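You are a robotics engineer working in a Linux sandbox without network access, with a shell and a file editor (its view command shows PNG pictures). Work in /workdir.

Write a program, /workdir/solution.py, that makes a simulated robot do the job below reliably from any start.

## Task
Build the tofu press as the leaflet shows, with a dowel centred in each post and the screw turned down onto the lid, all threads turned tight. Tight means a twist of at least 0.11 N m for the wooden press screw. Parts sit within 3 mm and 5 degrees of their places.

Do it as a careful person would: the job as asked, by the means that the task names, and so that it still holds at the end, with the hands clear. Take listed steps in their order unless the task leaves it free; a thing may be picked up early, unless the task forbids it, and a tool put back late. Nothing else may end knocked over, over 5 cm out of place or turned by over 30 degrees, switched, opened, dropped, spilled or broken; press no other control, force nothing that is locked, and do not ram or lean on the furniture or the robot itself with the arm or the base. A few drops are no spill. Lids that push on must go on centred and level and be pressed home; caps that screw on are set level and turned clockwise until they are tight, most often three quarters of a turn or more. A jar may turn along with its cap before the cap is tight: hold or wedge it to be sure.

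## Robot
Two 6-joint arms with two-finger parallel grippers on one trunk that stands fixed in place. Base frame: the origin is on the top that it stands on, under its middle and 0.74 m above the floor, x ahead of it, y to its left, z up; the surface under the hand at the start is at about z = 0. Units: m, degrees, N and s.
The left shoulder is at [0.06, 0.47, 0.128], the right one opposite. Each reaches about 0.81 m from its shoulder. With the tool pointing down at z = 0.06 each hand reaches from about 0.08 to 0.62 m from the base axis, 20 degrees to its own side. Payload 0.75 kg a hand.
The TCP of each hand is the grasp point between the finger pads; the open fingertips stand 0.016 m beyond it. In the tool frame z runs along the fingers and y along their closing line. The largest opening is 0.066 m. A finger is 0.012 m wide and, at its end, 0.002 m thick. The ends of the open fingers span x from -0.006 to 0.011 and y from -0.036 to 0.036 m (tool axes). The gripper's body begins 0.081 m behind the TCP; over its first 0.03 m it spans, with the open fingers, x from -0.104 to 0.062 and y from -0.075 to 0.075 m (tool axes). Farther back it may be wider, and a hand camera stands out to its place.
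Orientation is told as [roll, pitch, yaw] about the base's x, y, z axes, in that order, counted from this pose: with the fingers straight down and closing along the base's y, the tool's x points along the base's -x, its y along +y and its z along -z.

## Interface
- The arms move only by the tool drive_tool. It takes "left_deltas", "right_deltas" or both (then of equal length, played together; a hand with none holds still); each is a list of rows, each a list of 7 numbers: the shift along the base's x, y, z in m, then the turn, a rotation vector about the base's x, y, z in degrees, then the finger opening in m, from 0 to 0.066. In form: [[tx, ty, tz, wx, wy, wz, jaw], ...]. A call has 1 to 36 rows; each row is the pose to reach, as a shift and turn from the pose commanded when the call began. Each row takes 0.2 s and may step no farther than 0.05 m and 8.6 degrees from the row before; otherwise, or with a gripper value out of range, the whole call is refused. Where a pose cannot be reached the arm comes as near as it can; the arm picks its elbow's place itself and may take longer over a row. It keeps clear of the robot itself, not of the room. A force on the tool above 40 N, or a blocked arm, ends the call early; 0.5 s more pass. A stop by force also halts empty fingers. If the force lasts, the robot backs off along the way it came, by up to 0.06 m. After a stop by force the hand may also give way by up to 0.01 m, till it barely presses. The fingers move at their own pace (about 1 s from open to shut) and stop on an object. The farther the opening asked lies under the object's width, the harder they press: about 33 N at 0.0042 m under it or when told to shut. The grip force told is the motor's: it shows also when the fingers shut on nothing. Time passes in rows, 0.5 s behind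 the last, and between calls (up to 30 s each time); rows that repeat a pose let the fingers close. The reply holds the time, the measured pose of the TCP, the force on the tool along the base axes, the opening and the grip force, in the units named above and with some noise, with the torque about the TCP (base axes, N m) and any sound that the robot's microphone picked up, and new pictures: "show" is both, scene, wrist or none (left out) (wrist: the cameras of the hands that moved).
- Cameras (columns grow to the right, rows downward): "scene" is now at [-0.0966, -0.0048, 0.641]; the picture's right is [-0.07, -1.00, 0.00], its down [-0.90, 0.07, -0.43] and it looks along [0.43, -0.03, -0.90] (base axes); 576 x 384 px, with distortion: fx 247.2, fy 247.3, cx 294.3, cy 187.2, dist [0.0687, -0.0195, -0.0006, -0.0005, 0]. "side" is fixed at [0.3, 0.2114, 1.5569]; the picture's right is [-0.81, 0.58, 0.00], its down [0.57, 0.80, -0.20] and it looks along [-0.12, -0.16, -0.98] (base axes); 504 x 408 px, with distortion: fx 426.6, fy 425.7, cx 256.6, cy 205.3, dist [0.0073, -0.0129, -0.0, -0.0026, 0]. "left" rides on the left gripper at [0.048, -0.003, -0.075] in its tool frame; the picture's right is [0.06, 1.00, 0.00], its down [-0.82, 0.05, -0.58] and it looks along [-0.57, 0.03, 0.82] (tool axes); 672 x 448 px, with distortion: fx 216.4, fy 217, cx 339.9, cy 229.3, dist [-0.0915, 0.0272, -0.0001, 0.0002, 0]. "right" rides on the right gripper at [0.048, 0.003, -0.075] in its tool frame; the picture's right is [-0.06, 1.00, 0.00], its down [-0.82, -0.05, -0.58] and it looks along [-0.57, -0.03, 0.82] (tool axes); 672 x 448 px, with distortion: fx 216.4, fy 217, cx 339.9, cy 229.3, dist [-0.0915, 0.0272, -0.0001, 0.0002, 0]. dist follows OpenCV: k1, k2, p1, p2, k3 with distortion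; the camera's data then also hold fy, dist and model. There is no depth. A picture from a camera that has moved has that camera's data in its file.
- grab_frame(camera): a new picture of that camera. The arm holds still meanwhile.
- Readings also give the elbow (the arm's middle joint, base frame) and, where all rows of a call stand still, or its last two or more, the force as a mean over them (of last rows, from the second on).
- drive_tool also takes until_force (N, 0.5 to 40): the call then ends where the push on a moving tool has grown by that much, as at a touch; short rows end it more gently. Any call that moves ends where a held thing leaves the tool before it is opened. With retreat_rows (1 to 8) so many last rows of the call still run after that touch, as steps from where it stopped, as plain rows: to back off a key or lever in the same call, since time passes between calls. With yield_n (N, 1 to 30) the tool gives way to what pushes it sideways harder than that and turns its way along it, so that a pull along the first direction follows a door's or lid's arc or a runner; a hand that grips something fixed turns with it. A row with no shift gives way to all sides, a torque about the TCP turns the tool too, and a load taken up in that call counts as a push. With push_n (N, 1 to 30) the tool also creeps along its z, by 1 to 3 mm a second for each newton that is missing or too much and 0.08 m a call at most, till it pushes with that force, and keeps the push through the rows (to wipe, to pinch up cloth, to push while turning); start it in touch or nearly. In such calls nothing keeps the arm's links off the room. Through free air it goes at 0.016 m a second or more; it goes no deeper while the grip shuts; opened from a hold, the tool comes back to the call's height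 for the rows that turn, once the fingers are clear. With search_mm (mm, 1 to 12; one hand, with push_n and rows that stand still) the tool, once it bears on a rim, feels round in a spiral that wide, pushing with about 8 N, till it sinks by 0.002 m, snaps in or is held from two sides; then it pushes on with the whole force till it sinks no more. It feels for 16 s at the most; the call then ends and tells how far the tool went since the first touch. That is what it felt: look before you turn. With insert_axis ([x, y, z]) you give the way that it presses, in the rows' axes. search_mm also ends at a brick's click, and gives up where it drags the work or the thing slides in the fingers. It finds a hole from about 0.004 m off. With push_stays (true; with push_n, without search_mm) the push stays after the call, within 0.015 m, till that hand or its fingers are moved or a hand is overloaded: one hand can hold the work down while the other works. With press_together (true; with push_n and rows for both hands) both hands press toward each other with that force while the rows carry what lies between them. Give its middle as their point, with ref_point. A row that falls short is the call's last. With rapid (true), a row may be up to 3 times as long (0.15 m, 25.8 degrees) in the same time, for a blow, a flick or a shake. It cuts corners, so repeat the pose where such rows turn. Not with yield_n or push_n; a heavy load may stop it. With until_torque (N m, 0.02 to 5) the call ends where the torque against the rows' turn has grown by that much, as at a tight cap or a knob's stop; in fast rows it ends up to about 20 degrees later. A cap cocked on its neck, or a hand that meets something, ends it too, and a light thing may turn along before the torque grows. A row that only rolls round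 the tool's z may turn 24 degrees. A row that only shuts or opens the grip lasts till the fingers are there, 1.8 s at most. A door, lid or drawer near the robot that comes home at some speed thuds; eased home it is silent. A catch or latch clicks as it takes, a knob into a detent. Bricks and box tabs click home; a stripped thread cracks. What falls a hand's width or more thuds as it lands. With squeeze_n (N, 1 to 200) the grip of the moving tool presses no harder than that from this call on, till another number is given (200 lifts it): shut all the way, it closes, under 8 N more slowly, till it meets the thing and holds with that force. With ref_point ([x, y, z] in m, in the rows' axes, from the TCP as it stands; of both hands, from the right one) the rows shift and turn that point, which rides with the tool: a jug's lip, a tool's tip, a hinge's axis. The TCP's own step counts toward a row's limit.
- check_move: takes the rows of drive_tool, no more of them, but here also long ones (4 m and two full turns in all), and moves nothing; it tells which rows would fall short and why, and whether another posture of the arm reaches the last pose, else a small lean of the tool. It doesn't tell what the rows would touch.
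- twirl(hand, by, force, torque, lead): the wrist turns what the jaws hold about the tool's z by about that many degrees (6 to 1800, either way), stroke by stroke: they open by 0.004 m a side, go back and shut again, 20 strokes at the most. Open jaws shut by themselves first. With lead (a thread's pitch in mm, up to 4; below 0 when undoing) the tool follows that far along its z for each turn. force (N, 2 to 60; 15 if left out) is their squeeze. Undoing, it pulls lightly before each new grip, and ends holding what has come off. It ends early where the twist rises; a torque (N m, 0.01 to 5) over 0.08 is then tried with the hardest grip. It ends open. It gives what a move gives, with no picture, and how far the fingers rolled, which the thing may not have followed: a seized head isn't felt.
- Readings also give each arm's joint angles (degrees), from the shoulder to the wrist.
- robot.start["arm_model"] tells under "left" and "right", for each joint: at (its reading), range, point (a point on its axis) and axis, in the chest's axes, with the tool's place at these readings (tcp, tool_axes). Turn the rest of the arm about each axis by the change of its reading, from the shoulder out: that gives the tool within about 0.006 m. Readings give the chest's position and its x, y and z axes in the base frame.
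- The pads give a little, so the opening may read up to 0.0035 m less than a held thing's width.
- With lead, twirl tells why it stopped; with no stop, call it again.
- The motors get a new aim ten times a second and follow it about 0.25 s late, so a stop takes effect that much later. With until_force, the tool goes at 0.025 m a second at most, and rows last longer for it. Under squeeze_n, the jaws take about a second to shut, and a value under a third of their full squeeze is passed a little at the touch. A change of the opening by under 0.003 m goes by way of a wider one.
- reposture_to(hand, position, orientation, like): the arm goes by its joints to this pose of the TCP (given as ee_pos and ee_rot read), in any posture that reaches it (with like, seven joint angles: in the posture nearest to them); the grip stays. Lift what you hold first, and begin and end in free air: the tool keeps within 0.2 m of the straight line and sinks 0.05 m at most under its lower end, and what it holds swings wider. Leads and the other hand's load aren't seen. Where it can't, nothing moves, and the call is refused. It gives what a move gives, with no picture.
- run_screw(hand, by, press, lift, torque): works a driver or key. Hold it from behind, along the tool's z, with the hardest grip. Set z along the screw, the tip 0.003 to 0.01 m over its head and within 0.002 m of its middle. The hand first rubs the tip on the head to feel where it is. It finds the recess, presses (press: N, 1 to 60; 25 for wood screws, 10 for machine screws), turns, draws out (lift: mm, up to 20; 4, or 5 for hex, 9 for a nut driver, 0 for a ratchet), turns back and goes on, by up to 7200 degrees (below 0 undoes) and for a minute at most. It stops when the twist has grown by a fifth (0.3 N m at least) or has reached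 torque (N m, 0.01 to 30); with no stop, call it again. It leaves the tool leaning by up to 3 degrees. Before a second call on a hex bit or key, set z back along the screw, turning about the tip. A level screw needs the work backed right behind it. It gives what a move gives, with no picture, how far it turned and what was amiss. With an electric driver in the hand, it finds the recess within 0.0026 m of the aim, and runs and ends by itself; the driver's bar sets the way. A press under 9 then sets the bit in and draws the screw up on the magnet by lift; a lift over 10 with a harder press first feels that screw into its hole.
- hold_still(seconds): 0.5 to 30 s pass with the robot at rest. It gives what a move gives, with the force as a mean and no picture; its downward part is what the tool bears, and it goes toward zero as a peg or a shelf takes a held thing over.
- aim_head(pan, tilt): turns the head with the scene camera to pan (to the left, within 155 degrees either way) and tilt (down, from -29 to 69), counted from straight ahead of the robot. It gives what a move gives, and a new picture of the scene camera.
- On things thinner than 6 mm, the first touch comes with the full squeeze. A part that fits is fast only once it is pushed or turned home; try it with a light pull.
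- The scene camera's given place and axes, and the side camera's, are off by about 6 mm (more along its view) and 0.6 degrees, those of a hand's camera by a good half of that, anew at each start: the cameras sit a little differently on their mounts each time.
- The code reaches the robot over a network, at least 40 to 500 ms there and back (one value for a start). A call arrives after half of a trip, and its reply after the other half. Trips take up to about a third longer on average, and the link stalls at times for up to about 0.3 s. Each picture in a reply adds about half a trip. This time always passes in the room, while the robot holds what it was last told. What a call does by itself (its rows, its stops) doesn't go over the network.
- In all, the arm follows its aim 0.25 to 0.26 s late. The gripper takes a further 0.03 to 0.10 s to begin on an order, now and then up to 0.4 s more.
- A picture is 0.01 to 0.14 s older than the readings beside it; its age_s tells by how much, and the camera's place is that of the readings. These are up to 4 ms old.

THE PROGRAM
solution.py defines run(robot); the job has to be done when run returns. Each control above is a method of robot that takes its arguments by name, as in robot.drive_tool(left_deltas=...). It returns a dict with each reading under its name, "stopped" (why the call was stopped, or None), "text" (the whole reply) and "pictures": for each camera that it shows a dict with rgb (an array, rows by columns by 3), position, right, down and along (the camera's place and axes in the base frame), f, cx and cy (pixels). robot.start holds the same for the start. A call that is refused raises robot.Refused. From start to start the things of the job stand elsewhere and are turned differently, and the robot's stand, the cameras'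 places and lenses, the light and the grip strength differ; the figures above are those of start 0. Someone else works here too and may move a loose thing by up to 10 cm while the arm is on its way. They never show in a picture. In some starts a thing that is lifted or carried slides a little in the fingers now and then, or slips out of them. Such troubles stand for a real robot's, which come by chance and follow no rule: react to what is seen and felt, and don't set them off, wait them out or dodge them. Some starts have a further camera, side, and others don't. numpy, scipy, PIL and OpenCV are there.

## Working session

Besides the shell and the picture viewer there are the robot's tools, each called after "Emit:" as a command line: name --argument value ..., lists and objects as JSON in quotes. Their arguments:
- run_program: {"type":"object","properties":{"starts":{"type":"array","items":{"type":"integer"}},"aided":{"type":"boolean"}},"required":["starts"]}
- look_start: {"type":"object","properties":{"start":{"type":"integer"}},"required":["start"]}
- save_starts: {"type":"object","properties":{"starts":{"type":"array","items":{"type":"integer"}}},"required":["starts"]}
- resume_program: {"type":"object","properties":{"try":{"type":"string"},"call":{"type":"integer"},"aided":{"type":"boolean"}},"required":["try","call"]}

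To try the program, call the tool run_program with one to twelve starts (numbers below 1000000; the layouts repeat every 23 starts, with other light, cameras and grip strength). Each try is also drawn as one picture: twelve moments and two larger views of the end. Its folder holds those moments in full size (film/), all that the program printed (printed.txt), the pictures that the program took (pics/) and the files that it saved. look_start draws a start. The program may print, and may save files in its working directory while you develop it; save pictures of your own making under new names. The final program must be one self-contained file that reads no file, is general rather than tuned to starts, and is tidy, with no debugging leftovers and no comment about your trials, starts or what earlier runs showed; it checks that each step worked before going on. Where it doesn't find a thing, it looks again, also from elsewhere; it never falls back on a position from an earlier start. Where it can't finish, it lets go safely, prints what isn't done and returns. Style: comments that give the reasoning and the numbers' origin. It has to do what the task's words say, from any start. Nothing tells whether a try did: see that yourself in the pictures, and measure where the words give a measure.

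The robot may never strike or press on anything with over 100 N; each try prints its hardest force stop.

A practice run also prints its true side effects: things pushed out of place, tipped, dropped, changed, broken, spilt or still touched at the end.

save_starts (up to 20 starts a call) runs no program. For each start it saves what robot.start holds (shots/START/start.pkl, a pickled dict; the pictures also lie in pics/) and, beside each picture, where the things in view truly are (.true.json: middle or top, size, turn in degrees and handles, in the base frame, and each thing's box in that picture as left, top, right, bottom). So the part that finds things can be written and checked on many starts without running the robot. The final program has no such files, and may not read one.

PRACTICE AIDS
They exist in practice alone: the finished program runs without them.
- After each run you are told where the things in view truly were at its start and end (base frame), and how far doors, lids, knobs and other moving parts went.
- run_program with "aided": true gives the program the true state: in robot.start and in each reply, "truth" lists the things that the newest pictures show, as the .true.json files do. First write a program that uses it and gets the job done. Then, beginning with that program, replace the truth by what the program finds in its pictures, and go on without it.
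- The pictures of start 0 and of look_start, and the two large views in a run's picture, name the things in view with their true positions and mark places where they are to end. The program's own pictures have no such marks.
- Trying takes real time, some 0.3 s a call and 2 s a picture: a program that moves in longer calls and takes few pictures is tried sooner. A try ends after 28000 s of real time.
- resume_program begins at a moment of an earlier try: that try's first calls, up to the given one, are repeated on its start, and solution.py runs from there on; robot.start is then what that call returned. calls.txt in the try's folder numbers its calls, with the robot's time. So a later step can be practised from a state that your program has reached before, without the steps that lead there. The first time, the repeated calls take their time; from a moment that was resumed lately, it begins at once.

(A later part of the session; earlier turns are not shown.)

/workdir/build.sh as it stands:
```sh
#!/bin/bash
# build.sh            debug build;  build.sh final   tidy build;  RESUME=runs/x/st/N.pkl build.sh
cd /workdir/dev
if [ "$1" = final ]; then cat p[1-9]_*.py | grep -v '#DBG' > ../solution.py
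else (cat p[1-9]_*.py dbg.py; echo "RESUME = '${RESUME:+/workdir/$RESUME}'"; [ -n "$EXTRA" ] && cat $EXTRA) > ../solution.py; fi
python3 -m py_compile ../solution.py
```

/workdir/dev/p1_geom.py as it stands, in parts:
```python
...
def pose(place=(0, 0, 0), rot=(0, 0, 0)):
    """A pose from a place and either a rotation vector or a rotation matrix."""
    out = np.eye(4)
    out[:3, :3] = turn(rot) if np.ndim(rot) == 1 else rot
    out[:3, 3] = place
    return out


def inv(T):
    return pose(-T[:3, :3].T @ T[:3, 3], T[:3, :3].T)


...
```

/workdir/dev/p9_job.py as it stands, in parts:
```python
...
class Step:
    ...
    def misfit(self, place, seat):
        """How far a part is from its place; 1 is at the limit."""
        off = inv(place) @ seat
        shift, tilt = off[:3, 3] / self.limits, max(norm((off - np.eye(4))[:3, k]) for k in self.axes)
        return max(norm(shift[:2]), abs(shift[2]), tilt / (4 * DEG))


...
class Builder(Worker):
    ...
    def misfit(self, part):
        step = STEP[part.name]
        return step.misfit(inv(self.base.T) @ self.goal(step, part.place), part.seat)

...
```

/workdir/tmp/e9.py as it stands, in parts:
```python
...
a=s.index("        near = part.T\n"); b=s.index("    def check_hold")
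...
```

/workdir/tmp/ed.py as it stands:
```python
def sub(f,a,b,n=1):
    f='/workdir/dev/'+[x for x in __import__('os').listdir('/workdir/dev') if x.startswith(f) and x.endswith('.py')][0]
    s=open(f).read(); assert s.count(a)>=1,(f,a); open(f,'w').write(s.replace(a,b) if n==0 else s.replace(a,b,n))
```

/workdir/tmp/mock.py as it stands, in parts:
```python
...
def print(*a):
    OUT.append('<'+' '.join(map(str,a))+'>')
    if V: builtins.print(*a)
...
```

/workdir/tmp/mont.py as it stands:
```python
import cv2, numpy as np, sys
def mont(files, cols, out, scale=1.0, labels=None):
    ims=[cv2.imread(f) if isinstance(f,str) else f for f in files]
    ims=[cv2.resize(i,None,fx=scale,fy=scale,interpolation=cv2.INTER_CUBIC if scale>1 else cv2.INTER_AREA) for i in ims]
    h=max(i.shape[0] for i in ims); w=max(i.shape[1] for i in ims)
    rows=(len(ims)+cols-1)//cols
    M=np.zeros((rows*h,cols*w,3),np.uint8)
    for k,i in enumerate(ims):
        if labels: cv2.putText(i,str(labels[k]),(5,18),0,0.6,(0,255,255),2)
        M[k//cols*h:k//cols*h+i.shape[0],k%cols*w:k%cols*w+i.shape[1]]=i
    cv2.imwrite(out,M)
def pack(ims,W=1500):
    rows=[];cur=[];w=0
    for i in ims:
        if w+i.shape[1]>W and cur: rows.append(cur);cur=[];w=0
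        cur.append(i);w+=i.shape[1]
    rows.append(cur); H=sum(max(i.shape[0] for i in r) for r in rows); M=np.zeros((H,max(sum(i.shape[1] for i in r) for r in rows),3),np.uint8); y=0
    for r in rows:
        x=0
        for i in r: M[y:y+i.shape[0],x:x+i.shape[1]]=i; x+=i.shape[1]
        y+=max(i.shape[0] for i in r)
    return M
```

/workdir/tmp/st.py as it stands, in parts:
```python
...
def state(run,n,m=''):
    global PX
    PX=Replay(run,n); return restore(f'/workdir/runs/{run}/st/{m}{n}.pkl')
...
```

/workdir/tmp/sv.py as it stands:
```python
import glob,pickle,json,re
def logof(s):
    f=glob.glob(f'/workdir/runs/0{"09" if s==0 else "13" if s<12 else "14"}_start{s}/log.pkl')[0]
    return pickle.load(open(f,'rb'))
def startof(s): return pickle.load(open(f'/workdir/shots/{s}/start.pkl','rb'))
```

View /workdir/tmp/a.png

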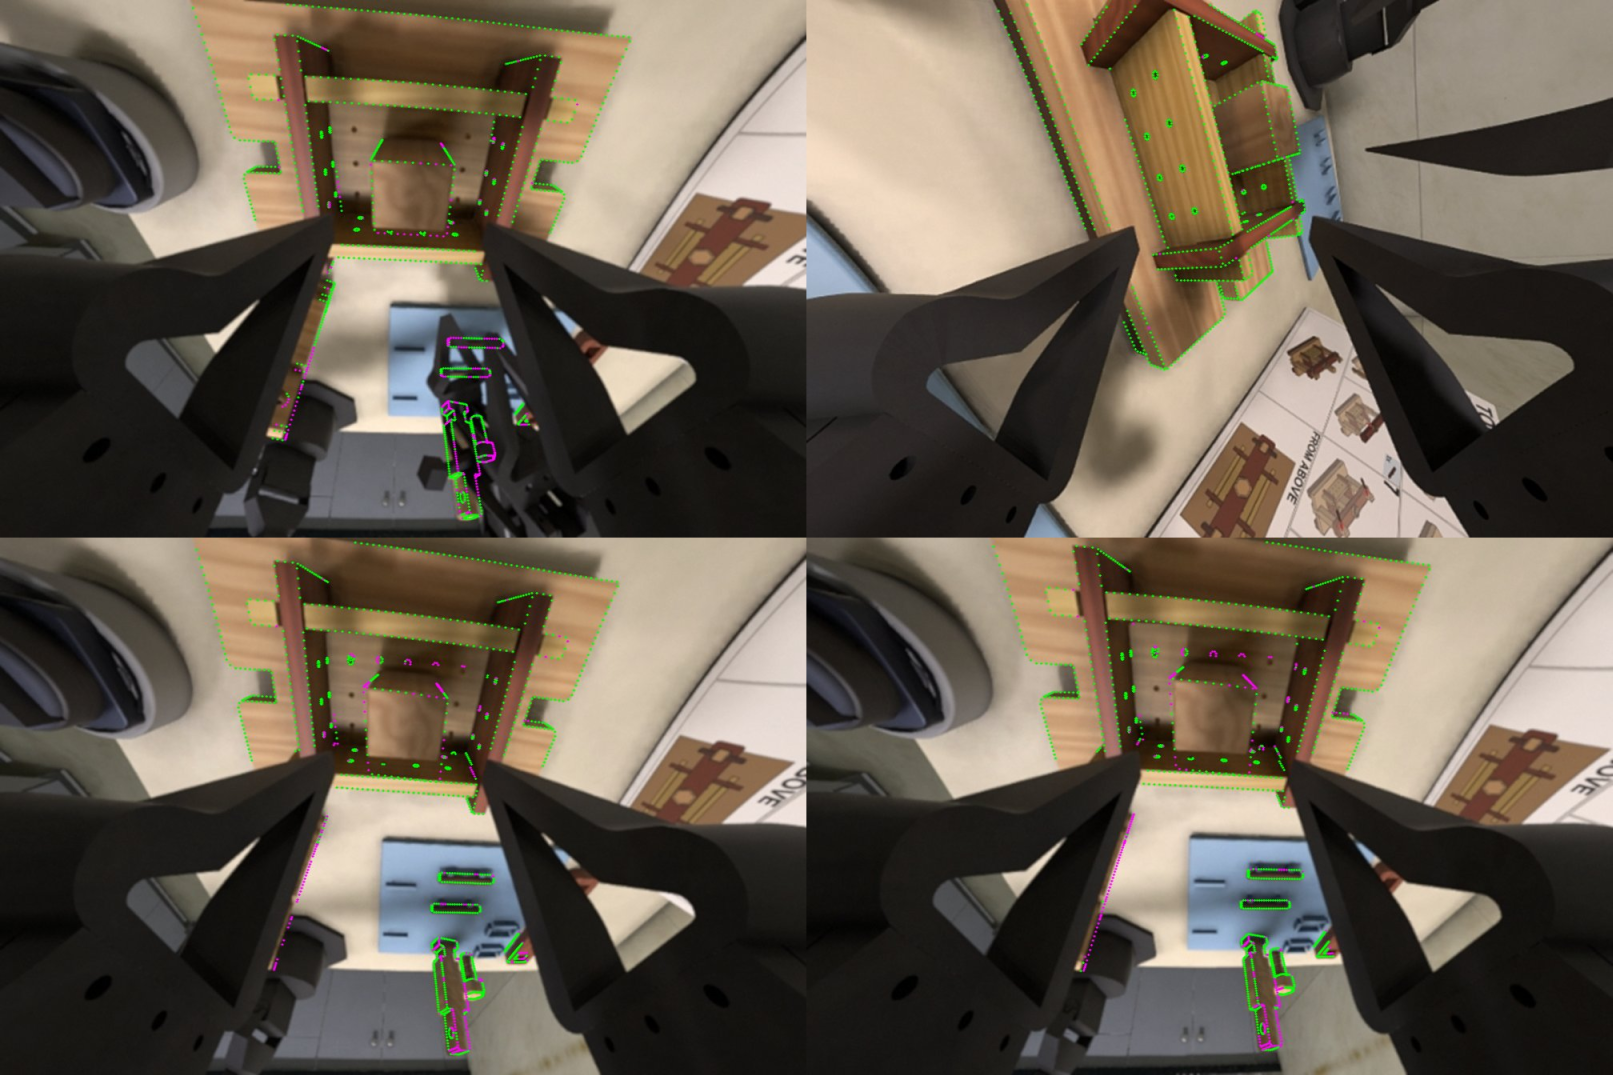

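```bash
cd /workdir/tmp; cat st.py; ls ../runs/033_start127/st | tr '\n' ' '; grep -n "def lid_shape" -A14 ../dev/p2_parts.py; cat > h17.py <<'E'
from st import *
w=state('033_start127',321)
lid=w.kinds['lid'][0]
print(w.misfit(lid), np.round((S.inv(lid.place)@lid.seat),4) if 'S' in globals() else '')
E
timeout 100 python3 h17.py 2>&1 | tail -12 | cut -c1-200
```

```text
import sys; sys.path.insert(0,'/workdir/tmp')
from mont import *
from sv import *
exec(compile(open('/workdir/solution.py').read(),'solution.py','exec'))
import builtins; print=builtins.print
def log(*a): print(*a)
_show=show
def loadall(f):
    out=[]
    with open(f,'rb') as h:
        while True:
            try: out.append(pickle.load(h))
            except EOFError: return out
_P={}
def picsof(run):
    if run not in _P:
        c=f'/workdir/runs/{run}/sums.pkl'
        if not os.path.exists(c): pickle.dump({int(cv2.imread(f)[::7,::7].sum()):f for f in glob.glob(f'/workdir/runs/{run}/pics/*.png')},open(c,'wb'))
        _P[run]=pickle.load(open(c,'rb')),{r[0]:r for r in loadall(f'/workdir/runs/{run}/replies.pkl')}
    return _P[run]
class Replay:
    r=None;t=0
    def __init__(s,run,n): s.run,s.n=run,n
    def grab_frame(s,camera):
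        s.n+=1; S,R=picsof(s.run); o=dict(R[s.n][3]); o['pictures']={c:{**p,'rgb':cv2.imread(S[p['rgb']])[...,::-1]} for c,p in o['pictures'].items()}; return o
def state(run,n,m=''):
    global PX
    PX=Replay(run,n); return restore(f'/workdir/runs/{run}/st/{m}{n}.pkl')
def replay(run,n):
    J,name,a=state(run,n,'m'); os.chdir('/workdir/tmp'); return J,a,getattr(J,name)(*a)
def from_overlay(run,n,k):
    f=[x for x in glob.glob(f'/workdir/runs/{run}/ov/{n:04d}_*.jpg') if 'lost' not in x and 'seat' not in x][0]
    im=cv2.imread(f)[:,k*1008:(k+1)*1008]; b,g,r=(im[...,i].astype(int) for i in range(3))
    m=(((g-np.maximum(r,b))>35)|((np.minimum(r,b)-g)>35)).astype(np.uint8); m=cv2.dilate(m,np.ones((3,3),np.uint8))
    im=cv2.inpaint(im,m,2,cv2.INPAINT_NS)
    return cv2.resize(im,(672,448),interpolation=cv2.INTER_AREA)[...,::-1]
def use_overlays(run,n0,n1):
    R={r[0]:r for r in loadall(f'/workdir/runs/{run}/replies.pkl')}
    def grab(s,camera):
        s.n+=1; o=dict(R[s.n][3]); o['pictures']={c:{**p,'rgb':from_overlay(run,n1,s.n-n0-1)} for c,p in o['pictures'].items()}; return o
    Replay.grab_frame=grab; seen={}
    for k in range(max(1,n1-40),n1+1):
        o=R[k][3] if k in R else {}
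        if o.get('truth'): seen={**{k:t for k,t in seen.items() if k[0] not in [x['name'] for x in o['truth']]},**{(t['name'],i):t for i,t in enumerate(o['truth'])}}
    Replay.seen=seen
101.pkl 1013.pkl 1022.pkl 1046.pkl 1057.pkl 1063.pkl 127.pkl 139.pkl 164.pkl 174.pkl 205.pkl 214.pkl 246.pkl 256.pkl 321.pkl 325.pkl 371.pkl 373.pkl 419.pkl 421.pkl 46.pkl 467.pkl 469.pkl 515.pkl 527.pkl 564.pkl 573.pkl 602.pkl 628.pkl 63.pkl 638.pkl 670.pkl 679.pkl 703.pkl 725.pkl 734.pkl 760.pkl 795.pkl 797.pkl 843.pkl 861.pkl 872.pkl 90.pkl i1009.pkl i1020.pkl i1023.pkl i1025.pkl i1042.pkl i1054.pkl i1058.pkl i1061.pkl i121.pkl i160.pkl i199.pkl i241.pkl i317.pkl i322.pkl i324.pkl i372.pkl i420.pkl i468.pkl i559.pkl i598.pkl i603.pkl i605.pkl i623.pkl i666.pkl i699.pkl i704.pkl i706.pkl i721.pkl i755.pkl i761.pkl i763.pkl i791.pkl i897.pkl i914.pkl i931.pkl i948.pkl m1004.pkl m1009.pkl m1014.pkl m1020.pkl m1023.pkl m1025.pkl m1029.pkl m103.pkl m1032.pkl m1037.pkl m1042.pkl m1048.pkl m1054.pkl m1058.pkl m1061.pkl m107.pkl m112.pkl m116.pkl m121.pkl m128.pkl m130.pkl m132.pkl m136.pkl m140.pkl m144.pkl m151.pkl m155.pkl m160.pkl m165.pkl m167.pkl m171.pkl m177.pkl m181.pkl m188.pkl m191.pkl m194.pkl m199.pkl m206.pkl m208.pkl m212.pkl m216.pkl m220.pkl m227.pkl m230.pkl m233.pkl m236.pkl m241.pkl m247.pkl m249.pkl m253.pkl m257.pkl m261.pkl m266.pkl m270.pkl m274.pkl m277.pkl m282.pkl m286.pkl m290.pkl m297.pkl m300.pkl m303.pkl m306.pkl m312.pkl m317.pkl m322.pkl m324.pkl m372.pkl m420.pkl m468.pkl m47.pkl m49.pkl m517.pkl m519.pkl m523.pkl m529.pkl m53.pkl m533.pkl m540.pkl m544.pkl m548.pkl m551.pkl m554.pkl m559.pkl m56.pkl m565.pkl m567.pkl m571.pkl m574.pkl m578.pkl m583.pkl m587.pkl m590.pkl m593.pkl m598.pkl m603.pkl m605.pkl m61.pkl m610.pkl m613.pkl m618.pkl m623.pkl m629.pkl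 m631.pkl m635.pkl m639.pkl m64.pkl m643.pkl m648.pkl m652.pkl m655.pkl m658.pkl m66.pkl m661.pkl m666.pkl m671.pkl m673.pkl m677.pkl m680.pkl m683.pkl m688.pkl m691.pkl m694.pkl m699.pkl m70.pkl m704.pkl m706.pkl m710.pkl m713.pkl m716.pkl m72.pkl m721.pkl m726.pkl m728.pkl m732.pkl m735.pkl m739.pkl m74.pkl m744.pkl m747.pkl m750.pkl m755.pkl m76.pkl m761.pkl m763.pkl m768.pkl m771.pkl m775.pkl m778.pkl m78.pkl m782.pkl m786.pkl m791.pkl m796.pkl m80.pkl m82.pkl m84.pkl m844.pkl m846.pkl m848.pkl m852.pkl m854.pkl m859.pkl m863.pkl m865.pkl m869.pkl m873.pkl m877.pkl m88.pkl m884.pkl m897.pkl m91.pkl m914.pkl m93.pkl m931.pkl m948.pkl m97.pkl m998.pkl 53:def lid_shape():
54-    s = Shape()
55-    s.prism(mirrored([(51.5, -38.5), (53.5, -36.5), (53.5, 36.5), (51.5, 38.5)]), "z", -37.5, -25.5)
56-    s.prism(rectangle(19.7, 17.3), "z", -25.5, 37.5)
57-    s.box((-52.5, 52.5), (-37.5, 37.5), (-37.5, -25.5), YELLOW)
58-    s.box((-19.7, 19.7), (-17.3, 17.3), (-25.5, 37.5), PALE)
59-    for u, v in itertools.product((-38, 38), (-22, 0, 22)):
60-        s.outline(circle(1.8, u, v, 8), "z", -25.5, 1, hole=True)
61-    return s.finish((90, 0), (-90, 0), (0, 90), (0, -90), (180, 0))
62-
63-
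64-def post_shape():
65-    s = Shape()
66-    s.prism(mirrored([(20, -82), (20, -69), (11, -66.5), (11, -48.2), (20, -48.2), (20, 32), (10, 32), (10, 78.5),
67-                      (8, 82)]), "x", -13, 13)
Traceback (most recent call last):
  File "/workdir/tmp/h17.py", line 3, in <module>
    lid=w.kinds['lid'][0]
        ^^^^^^^
AttributeError: 'tuple' object has no attribute 'kinds'
```

```bash
cd /workdir; cat dev/p2_parts.py | sed -n 1,183p
```

```text
# ---------------------------------------------------------------- the parts
# Sizes in mm, measured in close pictures of the parts. Each origin is the middle of the part's bounding box,
# and z is up when the part sits in the finished press.

PALE, YELLOW, RED, BROWN, BLUE, TABLE, PAPER, UNKNOWN = range(8)


def base_shape():
    s = Shape()
    end = [(130, -85), (130, -15), (126.5, -11.5), (98.6, -11.5), (98.6, 11.5), (126.5, 11.5), (130, 15), (130, 85)]
    s.prism(end + [(-u, -v) for u, v in end], "z", 2.2, 20)
    s.box((-98.6, 98.6), (-14, 14), (2.2, 20), PALE)
    for k in (-1, 1):
        s.outline(rectangle(80.75, 5.7, 0, k * 45.05), "z", 20, 1, hole=True)
        runner = rectangle(127, 12, 0, k * 68)
        s.outline(runner, "z", -20, -1)
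        s.walls(runner, "z", -20, 2.2)
        # The runners lie in the plate's shade.
        s.box((-127, 127), (k * 56, k * 80), (-20, 2.2), UNKNOWN)
        s.box((-130, 130), (k * 13, k * 85), (2.2, 20), PALE)
    for u, v in itertools.product(range(-40, 41, 20), (-24, 0, 24)):
        s.outline(circle(2.2, u, v, 8), "z", 20, 1, hole=True)
    return s.finish()


def long_shape():
    s = Shape()
    s.prism(mirrored([(78, -30), (80, -28), (80, 30), (65.7, 30), (65.7, 2.2), (54.3, 2.2), (54.3, 30)]), "y", -5, 5)
    s.box((-80, 80), (-5, 5), (-29.5, 2.2), YELLOW)
    s.box((-54.3, 54.3), (-5, 5), (1, 30), YELLOW)
    for k in (-1, 1):
        s.box((k * 65.7, k * 80), (-5, 5), (1, 30), YELLOW)
        for u, v in itertools.product((-36, -12, 12, 36), (-12, 8)):
            s.outline(circle(1.8, u, v, 8), "y", k * 5, k, hole=True)
    return s.finish((90, 0), (-90, 0), (180, 0))


def short_shape():
    s = Shape()
    s.prism(mirrored([(37.3, -27.5), (39.3, -24), (39.3, 0.4), (50.7, 0.4), (50.7, -24), (52.7, -27.5), (65, -27.5),
                      (65, 27.5)]), "y", -5, 5)
    s.box((-65, 65), (-5, 5), (0.4, 27.5), RED)
    s.box((-39.3, 39.3), (-5, 5), (-27, 1.4), RED)
    for k in (-1, 1):
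        s.box((k * 50.7, k * 65), (-5, 5), (-27, 1.4), RED)
        for u, v in itertools.product((-22, 0, 22), (-14.5, 5.5)):
            s.outline(circle(1.8, u, v, 8), "y", k * 5, k, hole=True)
    return s.finish((90, 0), (-90, 0), (180, 0))


def lid_shape():
    s = Shape()
    s.prism(mirrored([(51.5, -38.5), (53.5, -36.5), (53.5, 36.5), (51.5, 38.5)]), "z", -37.5, -25.5)
    s.prism(rectangle(19.7, 17.3), "z", -25.5, 37.5)
    s.box((-52.5, 52.5), (-37.5, 37.5), (-37.5, -25.5), YELLOW)
    s.box((-19.7, 19.7), (-17.3, 17.3), (-25.5, 37.5), PALE)
    for u, v in itertools.product((-38, 38), (-22, 0, 22)):
        s.outline(circle(1.8, u, v, 8), "z", -25.5, 1, hole=True)
    return s.finish((90, 0), (-90, 0), (0, 90), (0, -90), (180, 0))


def post_shape():
    s = Shape()
    s.prism(mirrored([(20, -82), (20, -69), (11, -66.5), (11, -48.2), (20, -48.2), (20, 32), (10, 32), (10, 78.5),
                      (8, 82)]), "x", -13, 13)
    for k in (-1, 1):
        s.outline(circle(6.5, 0, 59.5, 16), "y", k * 10, k, hole=True)
    for half, low, high in ((20, -82, -69), (11, -70, -47), (20, -48.2, 32), (10, 31, 81)):
        s.box((-13, 13), (-half, half), (low, high), PALE)
    return s.finish((90, 0), (-90, 0), (0, 90), (0, -90), (60, 0), (-60, 0), (0, 60), (0, -60))


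def beam_shape():
    s = Shape()
    corner = [(134 + 6 * math.sin(a), -16 - 6 * math.cos(a)) for a in np.arange(5) * math.pi / 8]
    s.prism(mirrored(corner + [(u, -v) for u, v in corner[::-1]]), "z", -15, 5, smooth=True)
    for k in (-1, 1):
        s.outline(rectangle(13.75, 10.75, k * 112.1), "z", 5, 1, hole=True)
        s.outline(rectangle(13.75, 10.75, k * 112.1), "z", -15, -1, hole=True)
    s.outline(circle(12.6, corners=24), "z", -15, -1, hole=True)
    s.prism(circle(22, corners=32), "z", 5, 13, smooth=True)
    s.outline(circle(12.6, corners=24), "z", 15, 1, hole=True)
    s.box((-138, 138), (-22, 22), (-15, 5), RED)
    s.box((-15, 15), (-15, 15), (5, 11), PALE)
    return s.finish((90, 0), (-90, 0), (180, 0))


def dowel_shape():
    s = Shape()
    s.ROUND = 0.002
    s.walls(circle(6), "y", -35.5, 35.5, smooth=True)
    for k in (-1, 1):
        s.outline(circle(4.7, corners=12), "y", k * 37, k)
    s.box((-4.2, 4.2), (-36, 36), (-4.2, 4.2), BROWN)
    return s.finish()


def screw_shape():
    s = Shape()
    s.ROUND = 0.007
    # The knob has six lobes.
    knob = [np.array(corner) * (20.7 + 1.3 * math.cos(k * math.pi / 4))
            for k, corner in enumerate(circle(1, corners=48))]
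    s.outline(knob, "z", 16.7, -1)
    s.walls([corner for corner in knob if norm(corner) > 21], "z", 16.7, 34.3, smooth=True)
    s.bevel(knob, 34.3, 39, 0.84)
    s.outline(circle(11.2), "z", -39, -1)
    s.walls(circle(11.2), "z", -39, 17, smooth=True)
    s.box((-14, 14), (-14, 14), (17, 39), PALE)
    s.box((-7.5, 7.5), (-7.5, 7.5), (-39, 17), PALE)
    return s.finish((80, 0), (-80, 0), (180, 0))


def leaflet_shape():
    """An A3 sheet that leans back by 30 degrees on a stand; the origin is under the middle of its lower edge."""
    s = Shape()
    corners = [np.array(corner) for corner in ((0, -210, 6.5), (0, 210, 6.5), (148, 210, 264), (148, -210, 264))]
    s.lines = [(a, b, unit([-0.87, 0, 0.5]), unit([0.87, 0, -0.5]), False)
               for a, b in zip(corners, np.roll(corners, 1, 0))]
    s.box((0, 195), (-210, 210), (0, 5), PAPER)
    for step in np.arange(20) / 20:
        s.box((148 * step + 1, 148 * step + 12), (-210, 210), (258 * step, 258 * step + 13), PAPER)
    return s.finish()


def block_shape(*boxes):
    """Something that is only kept clear of, not looked for."""
    s = Shape()
    s.outline(rectangle(1, 1), "z", 0, 1)
    for box in boxes:
        s.box(*box, BLUE)
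    return s.finish()


# A board's height is known as well as the table's, so it too counts for 3 mm less: else no finger gets round a dowel.
BOARD = (-150, 150), (-130, 130), (-10, -3)


def rack_board_shape():
    """The left board with its four racks; the origin is on its top, and x points to the robot's right."""
    return block_shape(BOARD, *(((-103, -22), (y - 12, y + 12), (0, 14)) for y in (-90, -30, 30, 90)))


def cradle_board_shape():
    """The right board with two ribs, four cradles, a round socket and two square ones."""
    return block_shape(BOARD, ((-104, -66), (66, 104), (0, 26)),
                       *(((x - 4, x + 4), (-122, -78), (0, 13)) for x in (-70, 70)),
                       *(((x - 13, x + 13), (y - 4, y + 4), (0, 17)) for x in (-100, -30) for y in (-37, 8)),
                       *(((x - 21, x + 21), (60, 114), (0, 14)) for x in (38, 118)))


def room_shape():
    """In the robot's frame: the wall on its left, its trunk with the trunk's foot, and the arms' feet."""
    return block_shape(((-400, 900), (610, 700), (0, 900)),
                       ((-150, 25), (-25, 25), (0, 900)), ((-50, 50), (-50, 50), (0, 70)),
                       *(((-100, 160), (y - 100, y + 100), (0, 15)) for y in (-470, 470)),
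                       *(((-100, 130), (y - 70, y + 70), (0, 80)) for y in (-470, 470)),
                       *(((-100, 105), (y - 55, y + 55), (0, 150)) for y in (-470, 470)))


# Corners of one finger in the tool's frame, y counted from the pad outwards, triangulated from the hand's pictures.
FINGER = dict(tip=(8.48, 0.3, 15.54), back=(-1.53, 0.05, 14.67), root=(-25.06, 6.61, -50.88),
              strut=(6.82, 3.91, -24.91), knee=(10.54, 6.06, -44.21), heel=(18.31, 6.98, -52.25),
              foot=(14.9, 7.48, -56.32), sole=(-4.88, 7.23, -56.45), flank=(16.55, 20.27, -25.95))
FINGER_EDGES = (("tip", "back"), ("back", "root"), ("strut", "knee"),
                ("knee", "heel"), ("foot", "sole"), ("tip", "flank"))
# Two hulls that cover a finger and its carriage in the picture.
FINGER_HULLS = (list(FINGER.values()) + [(20, 27, -37), (-30, 8, -62)],
                [(20, 27, -37), (22, 50, -40), (20, 80, -47), (-5, 75, -65), (-30, 8, -62), (20, 6, -66)])


def fingers_shape(opening):
    s = Shape()
    s.SPACING = 1.2
    for k in (-1, 1):
        face = unit([0.5, -0.3 * k, -0.8])
        for edge in FINGER_EDGES:
            a, b = ((np.array(FINGER[name]) + [0, 500 * opening, 0]) * [1, k, 1] for name in edge)
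            s.lines.append((a, b, face, -face, False))
    s.box((0, 1), (0, 1), (0, 1), BROWN)
    return s.finish()
```

```bash
cd /workdir/tmp; sed -n 1,75p ../dev/p1_geom.py; cat > h17.py <<'E'
from st import *
for n,m in ((256,''),(277,'m'),(297,'m'),(312,'m'),(317,'m'),(321,''),(325,''),(515,''),(1063,'')):
    w=state('033_start127',n,m)[0]
    print(n,[ (p.name[:4], '%.0e'%abs(p.T[:3,:3].T@p.T[:3,:3]-np.eye(3)).max()) for p in [w.base]+w.parts if p.T is not None])
E
timeout 100 python3 h17.py 2>&1 | tail -12 | cut -c1-300
```

```text
"""Builds the tofu press in the leaflet's order: long sides, short sides, lid, posts, beam, dowels, screw.

The parts have about a millimetre of play, while the arms are some millimetres and degrees from where they are read.
So everything goes by the hands' cameras. The parts' shapes are fitted to the edges in their pictures: first in a survey
of the table, which also calibrates the arms, then before each grasp, and again and again while a part goes in, with
the free hand's camera watching from the side. Each part is looked at once it is let go, and fitted anew if it is off.
After any trouble the hands are emptied, the table is surveyed again, and the work goes on from what is seen.

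Lengths are in m and angles in rad, unless a comment says otherwise.
"""

import copy
import itertools
import math

import cv2
import numpy as np
from scipy import ndimage
from scipy.spatial import cKDTree
from scipy.spatial.transform import Rotation

cv2.setNumThreads(1)
DEG = math.pi / 180
X, Y, Z = np.eye(3)


# ---------------------------------------------------------------- poses
# A pose is a 4 x 4 matrix; a twist is [shift, rotation vector] in m and rad.

def turn(vector):
    return cv2.Rodrigues(np.asarray(vector, float))[0]


def turn_of(matrix):
    return Rotation.from_matrix(matrix).as_rotvec()


def pose(place=(0, 0, 0), rot=(0, 0, 0)):
    """A pose from a place and either a rotation vector or a rotation matrix."""
    out = np.eye(4)
    out[:3, :3] = turn(rot) if np.ndim(rot) == 1 else rot
    out[:3, 3] = place
    return out


def inv(T):
    return pose(-T[:3, :3].T @ T[:3, 3], T[:3, :3].T)


def apply(T, points):
    return np.asarray(points, float) @ T[:3, :3].T + T[:3, 3]


def shifted(T, shift):
    return pose(T[:3, 3] + shift, T[:3, :3])


def nudged(T, twist):
    """T shifted, and turned about its own origin, along the outer frame's axes."""
    return pose(T[:3, 3] + twist[:3], turn(twist[3:]) @ T[:3, :3])


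def gap(A, B):
    """The twist that nudges B onto A."""
    return np.r_[A[:3, 3] - B[:3, 3], turn_of(A[:3, :3] @ B[:3, :3].T)]


def skew(v):
    return np.array([[0, -v[2], v[1]], [v[2], 0, -v[0]], [-v[1], v[0], 0]])


def norm(v):
    return float(np.linalg.norm(v))


256 [('base', '8e-15'), ('long', '4e-11'), ('long', '3e-11'), ('shor', '5e-09'), ('shor', '3e-10'), ('lid', '8e-16'), ('post', '4e-16'), ('post', '1e-15'), ('beam', '6e-16'), ('dowe', '2e-12'), ('dowe', '2e-12'), ('scre', '4e-16')]
277 [('base', '8e-15'), ('long', '4e-11'), ('long', '3e-11'), ('shor', '5e-09'), ('shor', '3e-10'), ('lid', '2e-10'), ('post', '4e-16'), ('post', '1e-15'), ('beam', '6e-16'), ('dowe', '2e-12'), ('dowe', '2e-12'), ('scre', '4e-16')]
297 [('base', '8e-15'), ('long', '4e-11'), ('long', '3e-11'), ('shor', '5e-09'), ('shor', '3e-10'), ('lid', '1e-06'), ('post', '4e-16'), ('post', '1e-15'), ('beam', '6e-16'), ('dowe', '2e-12'), ('dowe', '2e-12'), ('scre', '4e-16')]
312 [('base', '6e-15'), ('long', '4e-11'), ('long', '3e-11'), ('shor', '5e-09'), ('shor', '3e-10'), ('lid', '7e-03'), ('post', '4e-16'), ('post', '1e-15'), ('beam', '6e-16'), ('dowe', '2e-12'), ('dowe', '2e-12'), ('scre', '4e-16')]
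317 [('base', '7e-15'), ('long', '4e-11'), ('long', '3e-11'), ('shor', '5e-09'), ('shor', '3e-10'), ('lid', '6e-02'), ('post', '4e-16'), ('post', '1e-15'), ('beam', '6e-16'), ('dowe', '2e-12'), ('dowe', '2e-12'), ('scre', '4e-16')]
321 [('base', '8e-15'), ('long', '4e-11'), ('long', '3e-11'), ('shor', '5e-09'), ('shor', '3e-10'), ('lid', '2e-01'), ('post', '4e-16'), ('post', '1e-15'), ('beam', '6e-16'), ('dowe', '2e-12'), ('dowe', '2e-12'), ('scre', '4e-16')]
325 [('base', '7e-15'), ('long', '4e-11'), ('long', '3e-11'), ('shor', '5e-09'), ('shor', '3e-10'), ('lid', '7e-01'), ('post', '4e-16'), ('post', '1e-15'), ('beam', '6e-16'), ('dowe', '2e-12'), ('dowe', '2e-12'), ('scre', '4e-16')]
515 [('base', '3e-19'), ('long', '4e-11'), ('long', '3e-11'), ('shor', '5e-09'), ('shor', '3e-10'), ('lid', '7e-01'), ('post', '1e-15'), ('post', '2e-15'), ('beam', '2e-15'), ('dowe', '2e-12'), ('dowe', '2e-12'), ('scre', '3e-16')]
1063 [('base', '8e-15'), ('long', '4e-11'), ('long', '3e-11'), ('shor', '5e-09'), ('shor', '3e-10'), ('lid', '7e-01'), ('post', '6e-08'), ('post', '2e-11'), ('beam', '2e-08'), ('dowe', '2e-12'), ('dowe', '2e-09'), ('scre', '6e-14')]
```

```bash
cd /workdir/tmp; cat > h18.py <<'E'
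from st import *
import re
for d in sorted(sum((glob.glob(f'/workdir/runs/{r}_start*') for r in sys.argv[1:]),[])):
    run=os.path.basename(d)
    n=max(int(os.path.basename(f)[:-4]) for f in glob.glob(d+'/st/[0-9]*.pkl'))
    try: w=state(run,n)[0]
    except Exception as e: print(run,'?',e); continue
    e=lambda T: abs(T[:3,:3].T@T[:3,:3]-np.eye(3)).max()
    print(run,[ (p.name[:5], '%.0e'%e(p.T)) for p in [w.base]+w.parts if p.T is not None and e(p.T)>1e-6], ['%.0e'%e(a.mount) for a in w.arms])
E
timeout 200 python3 h18.py 031 032 033 2>&1 | tail -26 | cut -c1-200; grep -n "np.linalg.inv" ../dev/p[1-9]*.py | cut -c1-170
```

```text
031_start108 [] ['1e-15', '1e-15']
031_start109 [] ['7e-16', '4e-16']
031_start110 [] ['1e-15', '2e-15']
031_start111 [] ['1e-15', '1e-15']
031_start112 [] ['7e-16', '9e-16']
031_start113 [] ['1e-15', '9e-16']
031_start114 [] ['1e-15', '1e-15']
031_start115 [] ['2e-15', '7e-16']
032_start116 [('short', '3e-06')] ['4e-16', '7e-16']
032_start117 [] ['3e-16', '3e-16']
032_start118 [('long ', '1e-04'), ('lid', '7e-06')] ['4e-16', '2e-15']
032_start119 [('lid', '2e-05')] ['1e-15', '4e-16']
032_start120 [] ['1e-15', '7e-16']
032_start121 [('post', '2e-03'), ('beam', '2e-05')] ['1e-15', '2e-15']
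032_start122 [] ['4e-16', '9e-16']
032_start134 [('lid', '2e-05'), ('post', '2e-06')] ['1e-15', '1e-15']
033_start123 [('post', '4e-06')] ['8e-16', '7e-16']
033_start124 [('post', '5e-06')] ['4e-16', '3e-16']
033_start125 [('post', '3e-03')] ['3e-16', '4e-16']
033_start126 [('short', '1e-04')] ['4e-16', '2e-15']
033_start127 [('lid', '7e-01')] ['2e-15', '3e-16']
033_start128 [('long ', '8e-02'), ('short', '2e-06')] ['4e-16', '4e-16']
033_start129 [('post', '7e-03'), ('post', '2e-03')] ['3e-16', '1e-15']
033_start130 [] ['1e-15', '1e-15']
../dev/p3_fit.py:140:        self.weight = np.diag(1 / deviations ** 2) if np.ndim(deviations) == 1 else np.linalg.inv(deviations)
../dev/p8_work.py:174:        twists = self.chance.multivariate_normal(np.zeros(6), np.linalg.inv(tie.weight), starts) @ frame.T
../dev/p8_work.py:351:            return np.linalg.inv(np.linalg.inv(a) + np.linalg.inv(b))
```

```bash
cd /workdir/tmp; cat ed.py; python3 - <<'E'
from ed import sub
sub('p1_', '''def inv(T):
    return pose(-T[:3, :3].T @ T[:3, 3], T[:3, :3].T)


''', '')
sub('p1_', "import numpy as np\nfrom scipy import ndimage", "import numpy as np\nfrom numpy.linalg import inv\nfrom scipy import ndimage")
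E
sed -i 's/np\.linalg\.inv(/inv(/g' ../dev/p[1-9]*.py; cd ..; ./build.sh; grep -n "\.T @\|\]\.T\b" dev/p[1-9]*.py | grep -v "part\.T @\|base\.T @\|grasp\.T\|view\.T\|body\.T" | cut -c1-170; cd tmp; (time timeout 500 python3 mock.py 12 2>&1 | tail -5 | cut -c1-200) 2>&1
```

```text
def sub(f,a,b,n=1):
    f='/workdir/dev/'+[x for x in __import__('os').listdir('/workdir/dev') if x.startswith(f) and x.endswith('.py')][0]
    s=open(f).read(); assert s.count(a)>=1,(f,a); open(f,'w').write(s.replace(a,b) if n==0 else s.replace(a,b,n))
dev/p1_geom.py:48:    return np.asarray(points, float) @ T[:3, :3].T + T[:3, 3]
dev/p1_geom.py:62:    return np.r_[A[:3, 3] - B[:3, 3], turn_of(A[:3, :3] @ B[:3, :3].T)]
dev/p3_fit.py:45:        return pixels, inside, slope * self.focal[:, None] / depth[..., None, None] @ self.T[:3, :3].T
dev/p3_fit.py:127:        return slope.T @ (self.share[:, None] * slope)
dev/p3_fit.py:144:        own = np.kron(np.eye(2), frame[:3, :3].T)
dev/p3_fit.py:205:                found += 1.15 * slope.T @ (weight[:, None] * slope)
dev/p3_fit.py:206:                wanted += slope.T @ (edges.share[:, None] * slope)
dev/p5_see.py:23:            pixels = self.project(apply(self.T @ inv(self.arm.mount), points))[0]
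dev/p5_see.py:48:        bare[-1].T, bare[-1].hidden = np.eye(4), np.zeros_like(view.hidden)
dev/p6_find.py:40:    to_sheet = inv(leaflet.T @ pose(0.0065 * Z, -60 * DEG * Y))
dev/p6_find.py:273:        starts = [best.T @ pose(shape.bulk, rot) @ pose(-shape.bulk) for rot in turns]
dev/p6_find.py:275:            starts += [best.T @ pose(k * 0.012 * length) for k in (-2, -1, 1, 2)]
dev/p6_find.py:276:            starts += [best.T @ pose(rot=k * 25 * DEG * length) for k in (-1, 1)]
dev/p7_plan.py:242:        tools = np.array([[T @ way.T for T in poses] + [poses[-1] @ way.T @ pose(-f * way.back * Z) for f in (0.5, 1)]
dev/p7_plan.py:303:        best[1].T = best[-1]
dev/p8_work.py:357:        levers = np.array([np.c_[np.eye(3), -skew(point)] for point in part.shape.skin @ T[:3, :3].T])
dev/p9_job.py:115:        steps = np.linalg.solve(slope.T @ weight @ slope + stiff, slope.T @ weight @ np.transpose(twists)).T
dev/p9_job.py:270:        log("REFIT", part.name, hand, np.max(ratings), ways[way].T[:3, 3] * 1e3)  #DBG
dev/p9_job.py:293:            self.go(arm, place(0.012) @ poke.T @ back)
dev/p9_job.py:299:            arm.line(place(0.012) @ poke.T @ back, 0.008)
12:0 via-liL drag loL4.9 loL4.8 shL4.8 shL4.6 liL4.9 poR4.8 poR4.2 beR4.0 doR3.8 re-do1 doR3.5 re-do1 scR4.5 pokel2.0 poker1.96 OK ['l:pokel2.0:-3', 'l:pokel2.0:-5', 'r:poker1.96:-3', 'r:poker1.96:-5'

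real	0m26.945s
user	0m26.938s
sys	0m0.192s
```

```bash
cd /workdir/tmp; for s in 123 124 125 126 127 128 129 130; do echo == $s; grep -h "POKE\|poked\|PRINT\|REFIT\|SLID" ../runs/033_start$s/log.txt | sed 's/np.float64//g' | cut -c1-150; grep -h "SEAT post" ../runs/033_start$s/log.txt | tail -n +3 | cut -c1-120; done
```

```text
== 123
476 830s REFIT dowel 1 1.1878702276674895 [  0.  -26.5  10. ]
541 941s REFIT dowel 1 1.1777371370635117 [  0.   -37.26   8.58]
697 1213s REFIT dowel 1 1.140227724824109 [  0.  -26.5  10. ]
722 1270s REFIT dowel 1 1.1760190206304908 [  0.  -26.5  10. ]
760 1341s REFIT dowel 1 1.1576635567462379 [  0.  -26.5  10. ]
783 1397s POKE left 10 2.0 [-111.49   -0.55   67.3 ] err [ 0.5 -1.5 -0.7]
787 1407s   poked [ 0.25  0.57 -2.23]
792 1416s POKE right 11 1.79 [111.99  -0.14  67.78] err [-0.   0.9 -0.2]
797 1432s   poked [ 0.75  0.82 -2.97]
811 1478s REFIT dowel 1 1.089477603759733 [  0.   -37.26   8.58]
834 1530s PRINT The press is built and its screw is tight.
791 1411s SEAT post 0.83 [0.8 0.5 -1.1 | -0.0 -0.1 0.1] err [ 1.  -0.5 -0.9]
801 1436s SEAT post 0.75 [-0.7 -1.1 -2.6 | -0.8 0.1 0.3] err [ 0.1 -0.1 -2.4]
== 124
427 736s PRINT trouble: the right hand stopped: stopped in row 12 (right hand): the held thing left the tool; the commanded pose is now the measured o
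428 736s PRINT while clearing up: the beam isn't in the hand
553 983s REFIT dowel 1 1.2140600349691284 [  0.  -26.5  10. ]
575 1022s REFIT dowel 1 1.165304827953837 [  0.  -26.5  10. ]
594 1056s PRINT trouble: a dowel isn't found
674 1219s REFIT dowel 1 1.2319579426696952 [  0.   -30.5   10.39]
831 1474s REFIT dowel 0 0.9378358537221718 [ 0.   30.5  10.39]
860 1524s POKE right 19 2.0 [112.43   0.99  68.47] err [0.1 0.2 0.5]
864 1534s   poked [ 0.45 -1.81 -2.27]
869 1542s POKE right 21 1.9 [-111.9     0.06   67.65] err [-0.4 -1.2 -0.3]
874 1557s   poked [ 1.1  -0.91 -0.78]
888 1601s PRINT The press is built and its screw is tight.
868 1538s SEAT post 0.78 [-0.1 1.0 -0.9 | -0.1 0.0 -0.7] err [ 0.3  0.3 -0.7]
878 1561s SEAT post 0.77 [-0.5 -0.9 -0.8 | -1.7 0.5 -0.4] err [ 0.2 -0.4 -0.6]
== 125
464 812s REFIT dowel 1 1.3022060799547432 [  0.  -26.5  10. ]
522 906s REFIT dowel 1 1.186229842184353 [  0.   -37.26   8.58]
696 1205s REFIT dowel 1 1.0283117651257228 [  0.   -37.26   8.58]
725 1260s POKE left 14 1.49 [112.6   -0.57  68.2 ] err [-0.5 -1.5  0.2]
729 1270s   poked [-0.68  2.41 -2.  ]
734 1279s POKE right 21 1.9 [-111.73    0.05   68.01] err [-0.6  0.9  0. ]
739 1296s   poked [ 0.82  0.01 -2.97]
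745 1311s REFIT dowel 1 1.4276094405293427 [  0.   -30.5   10.39]
789 1400s PRINT The press is built and its screw is tight.
733 1274s SEAT post 0.79 [-1.1 -1.2 -0.7 | -0.1 -0.0 1.5] err [-1.4 -2.1 -0.5]
743 1300s SEAT post 0.73 [-0.5 -0.0 -1.4 | -3.2 0.8 -0.5] err [-0.2  0.8 -1.2]
== 126
399 787s REFIT post 0 3.85 [ 0.   -7.26 55.58]
550 1073s REFIT dowel 1 1.2544683889962531 [  0.  -26.5  10. ]
618 1205s REFIT dowel 1 1.2060261077259389 [  0.   -30.5   10.39]
791 1521s REFIT dowel 1 1.0938214596123244 [  0.  -26.5  10. ]
814 1580s POKE left 10 2.0 [-111.97    0.52   67.54] err [ 1.   0.5 -0.5]
818 1592s   poked [ 0.49 -0.08 -0.56]
823 1602s POKE right 10 1.93 [111.47   0.21  68.17] err [-0.6  0.2  0.2]
828 1619s   poked [ 0.16 -1.22 -1.77]
834 1636s REFIT dowel 1 1.2262884722149918 [  0.  -26.5  10. ]
868 1722s PRINT The press is built and its screw is tight.
403 794s SEAT post 0.64 [-3.9 -0.0 -2.4 | -0.1 0.4 -2.5] err [ 0.3 -0.  -2.2]
421 827s SEAT post 0.72 [-1.0 -0.4 -0.8 | -0.3 -0.0 -1.1] err [ 0.2 -0.4 -0.6]
460 896s SEAT post 0.76 [0.2 0.7 -0.5 | 0.5 -0.1 2.1] err [-0.   0.6 -0.3]
822 1596s SEAT post 0.74 [0.9 2.2 -1.9 | -0.2 -0.1 0.5] err [ 1.1  2.2 -1.7]
832 1624s SEAT post 0.76 [-0.9 -1.1 -0.6 | 0.6 -0.6 -0.2] err [-0.2 -1.2 -0.4]
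== 127
321 530s REFIT lid 0 4.0 [ 0.   3.5 30. ]
325 536s PRINT trouble: the lid isn't where it was let go
371 624s REFIT lid 1 3.909543902726071 [ 0.  -3.5 30. ]
373 634s PRINT trouble: the lid isn't where it was let go
419 721s REFIT lid 0 3.85 [ 0.   -0.5  30.39]
421 732s PRINT trouble: the lid isn't where it was let go
467 820s REFIT lid 1 3.85 [ 0.    0.5  30.39]
469 830s PRINT trouble: the lid isn't where it was let go
602 1057s REFIT post 0 4.0 [ 0.   3.5 57. ]
703 1220s REFIT dowel 1 1.3264503027275727 [  0.  -26.5  10. ]
760 1315s REFIT dowel 1 1.1846767485467469 [  0.   -37.26   8.58]
797 1379s PRINT trouble: the screw isn't where it was
1013 1752s POKE left 10 2.0 [-111.53    0.35   68.1 ] err [ 0.5 -0.7  0.1]
1017 1762s   poked [-0.47  0.89 -1.65]
1022 1770s REFIT dowel 0 0.9656950442807659 [ 0.  26.5 10. ]
1046 1810s POKE right 10 1.87 [113.28  -1.16  67.34] err [ 0.2 -0.1 -0.7]
1051 1827s   poked [ 1.08 -1.28 -2.12]
1063 1860s PRINT Not done: a lid isn't in its place
604 1062s SEAT post 0.71 [3.0 1.0 -2.4 | 0.4 -0.1 0.1] err [-0.2  1.  -2.2]
606 1064s SEAT post 0.67 [3.2 0.5 -2.3 | 0.4 -0.0 -0.0] err [-0.   0.5 -2.1]
625 1087s SEAT post 0.78 [0.1 0.5 -0.1 | 0.9 -0.1 0.0] err [-0.1  0.5  0.1]
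1021 1765s SEAT post 0.8 [1.2 2.0 -0.8 | -0.0 0.1 -0.0] err [ 1.5  0.9 -0.6]
1055 1831s SEAT post 0.76 [0.1 -1.7 -1.1 | 0.1 -0.4 0.2] err [-1.1 -0.6 -0.9]
== 128
490 783s REFIT dowel 1 1.2531778434644938 [  0.  -26.5  10. ]
564 898s REFIT dowel 1 1.253124617290426 [  0.   -37.26   8.58]
731 1162s REFIT dowel 1 1.2390026540055707 [  0.  -26.5  10. ]
774 1238s REFIT dowel 1 1.1674001992766714 [  0.  -26.5  10. ]
797 1290s POKE left 10 2.0 [-111.8     0.19   67.4 ] err [ 0.2 -0.7 -0.6]
801 1300s   poked [-0.34  0.65 -0.94]
806 1308s POKE right 10 1.99 [112.37   0.1   68.06] err [-0.7  1.   0.1]
811 1325s   poked [ 0.72 -2.5   0.13]
818 1341s REFIT dowel 1 1.1641406130600203 [  0.  -26.5  10. ]
850 1418s PRINT The press is built and its screw is tight.
805 1303s SEAT post 0.76 [1.3 1.4 -1.3 | -0.1 0.2 0.5] err [ 1.6  0.5 -1.1]
815 1328s SEAT post 0.72 [-0.4 -1.6 -0.4 | 0.3 -0.5 0.7] err [-1.6 -0.7 -0.2]
== 129
525 963s REFIT dowel 1 1.223544979574255 [  0.  -26.5  10. ]
596 1094s REFIT dowel 1 1.2131309316702281 [  0.   -30.5   10.39]
628 1162s REFIT dowel 1 1.2097401551811697 [  0.   -30.5   10.39]
791 1459s REFIT dowel 1 0.9655215287077077 [  0.   -30.5   10.39]
818 1524s REFIT dowel 1 1.0418741449770286 [  0.  -26.5  10. ]
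843 1573s POKE left 10 2.0 [111.61  -0.16  67.55] err [-0.5 -0.1 -0.4]
847 1583s   poked [ 0.1  -0.12 -2.42]
852 1593s POKE right 10 1.7 [-111.97   -0.39   68.03] err [0.1 0.5 0. ]
858 1611s   poked [-0.28 -0.17 -2.76]
870 1646s PRINT The press is built and its screw is tight.
851 1588s SEAT post 0.77 [-1.2 -1.3 -1.2 | 0.2 -0.0 0.3] err [-1.4 -2.2 -1. ]
862 1616s SEAT post 0.72 [-1.0 -0.8 -0.3 | 0.0 -0.3 -0.0] err [ 0.2  1.7 -0.1]
== 130
482 838s REFIT dowel 1 1.1940987213414163 [  0.  -26.5  10. ]
501 861s   SLID 0.53 0.66 [-0.1 0.0 -0.1 | 0.2 -0.1 -0.2]
544 931s REFIT dowel 1 1.1989680729037144 [  0.   -30.5   10.39]
708 1214s REFIT dowel 1 1.0237918032952908 [  0.  -26.5  10. ]
735 1260s REFIT dowel 1 1.1129449538683542 [  0.   -30.5   10.39]
770 1322s POKE right 10 1.9 [112.04   0.12  67.74] err [-1.   1.1 -0.3]
775 1339s   poked [ 1.28 -0.96 -0.38]
781 1355s REFIT dowel 1 1.0727676043872525 [  0.   -30.5   10.39]
807 1410s POKE left 10 2.0 [-111.98    0.66   68.04] err [ 0.  -0.3  0. ]
811 1420s   poked [-0.03 -0.82 -2.02]
822 1448s PRINT The press is built and its screw is tight.
779 1343s SEAT post 0.77 [-0.0 1.4 -0.7 | 0.3 0.2 0.5] err [-0.2 -0.4 -0.5]
815 1424s SEAT post 0.81 [0.9 1.2 -0.5 | -0.1 0.0 0.5] err [ 1.1  0.2 -0.3]
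```

```bash
cd /workdir; cd tmp; cat > h19.py <<'E'
from st import *
w,name,a=state('033_start127',257,'m')
import os; os.chdir('/workdir/tmp')
def log(*a): pass
def show(*a): pass
lid=w.kinds['lid'][0]
for k in range(25):
    PX=globals().get('PX')
    import st; st.PX.n=257
    st.log=log; st.show=show
    getattr(w,name)(*a)
print([(p.name[:4],'%.0e'%abs(p.T[:3,:3].T@p.T[:3,:3]-np.eye(3)).max()) for p in [w.base]+w.parts[:5]], lid.T[:3,3])
E
timeout 300 python3 h19.py 2>&1 | tail -3 | cut -c1-300; cd ..; ./build.sh final; python3 tmp/lint.py 2>&1 | tail; wc solution.py; grep -n -i "truth\|DBG\|log(\|open(\|pickle\|start \|trial\|\brun [0-9]" solution.py | cut -c1-160
```

```text
[('base', '4e-16'), ('long', '4e-11'), ('long', '3e-11'), ('shor', '5e-09'), ('shor', '3e-10'), ('lid', '9e-15')] [ 0.25 -0.    0.16]
attrs never read set()
undefined set()
2606 lines; long: 0 120
  2606  17749 135188 solution.py
414:    start = (apply(inv(body.T), eye) - body.shape.centres).astype(np.float32)
714:            start = forward(self.shoulder, self.command)[0]
746:        start = self.tool if start is None else start
867:    """Two numbers for the hue that don't depend on the brightness: log(red / green) and log(green / blue)."""
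868:    logs = np.log(cv2.GaussianBlur(rgb.astype(np.float32), (0, 0), 0.8) + 4)
1615:        start = np.r_[self.base.T[:2, 3], yaw_of(self.base.T)]
1620:            via = start + (end - start) * self.chance.uniform(0, 1, 3) + self.chance.normal(size=3) * (0.02, 0.02, 0)
1621:            corners = [start, via if k else (start + end) / 2, end]
1642:            start = self.rate_resting(arm, [way], self.base, poses[0], 0 * Z)[0]
1643:            if start == -np.inf or (way.width < 0.02) != (np.sign(way.T[1, 3]) in taken):
1651:                merit = 10 * count / len(poses) + start + end - way.cost
1769:        for start in [believed, guess] + [None] * 12:
1770:            start = nudged(T, self.chance.normal(size=6) * spread(7, 3)) if start is None else start
```

```bash
cd /workdir; free -m; df -h . | tail -1; du -sh runs; cp solution.py final_034.py
```

```text
               total        used        free      shared  buff/cache   available
Mem:            3984         392        3254          13         611        3592
Swap:              0           0           0
/dev/vda        252G  9.1G   73G  12% /
7.4G	runs
```

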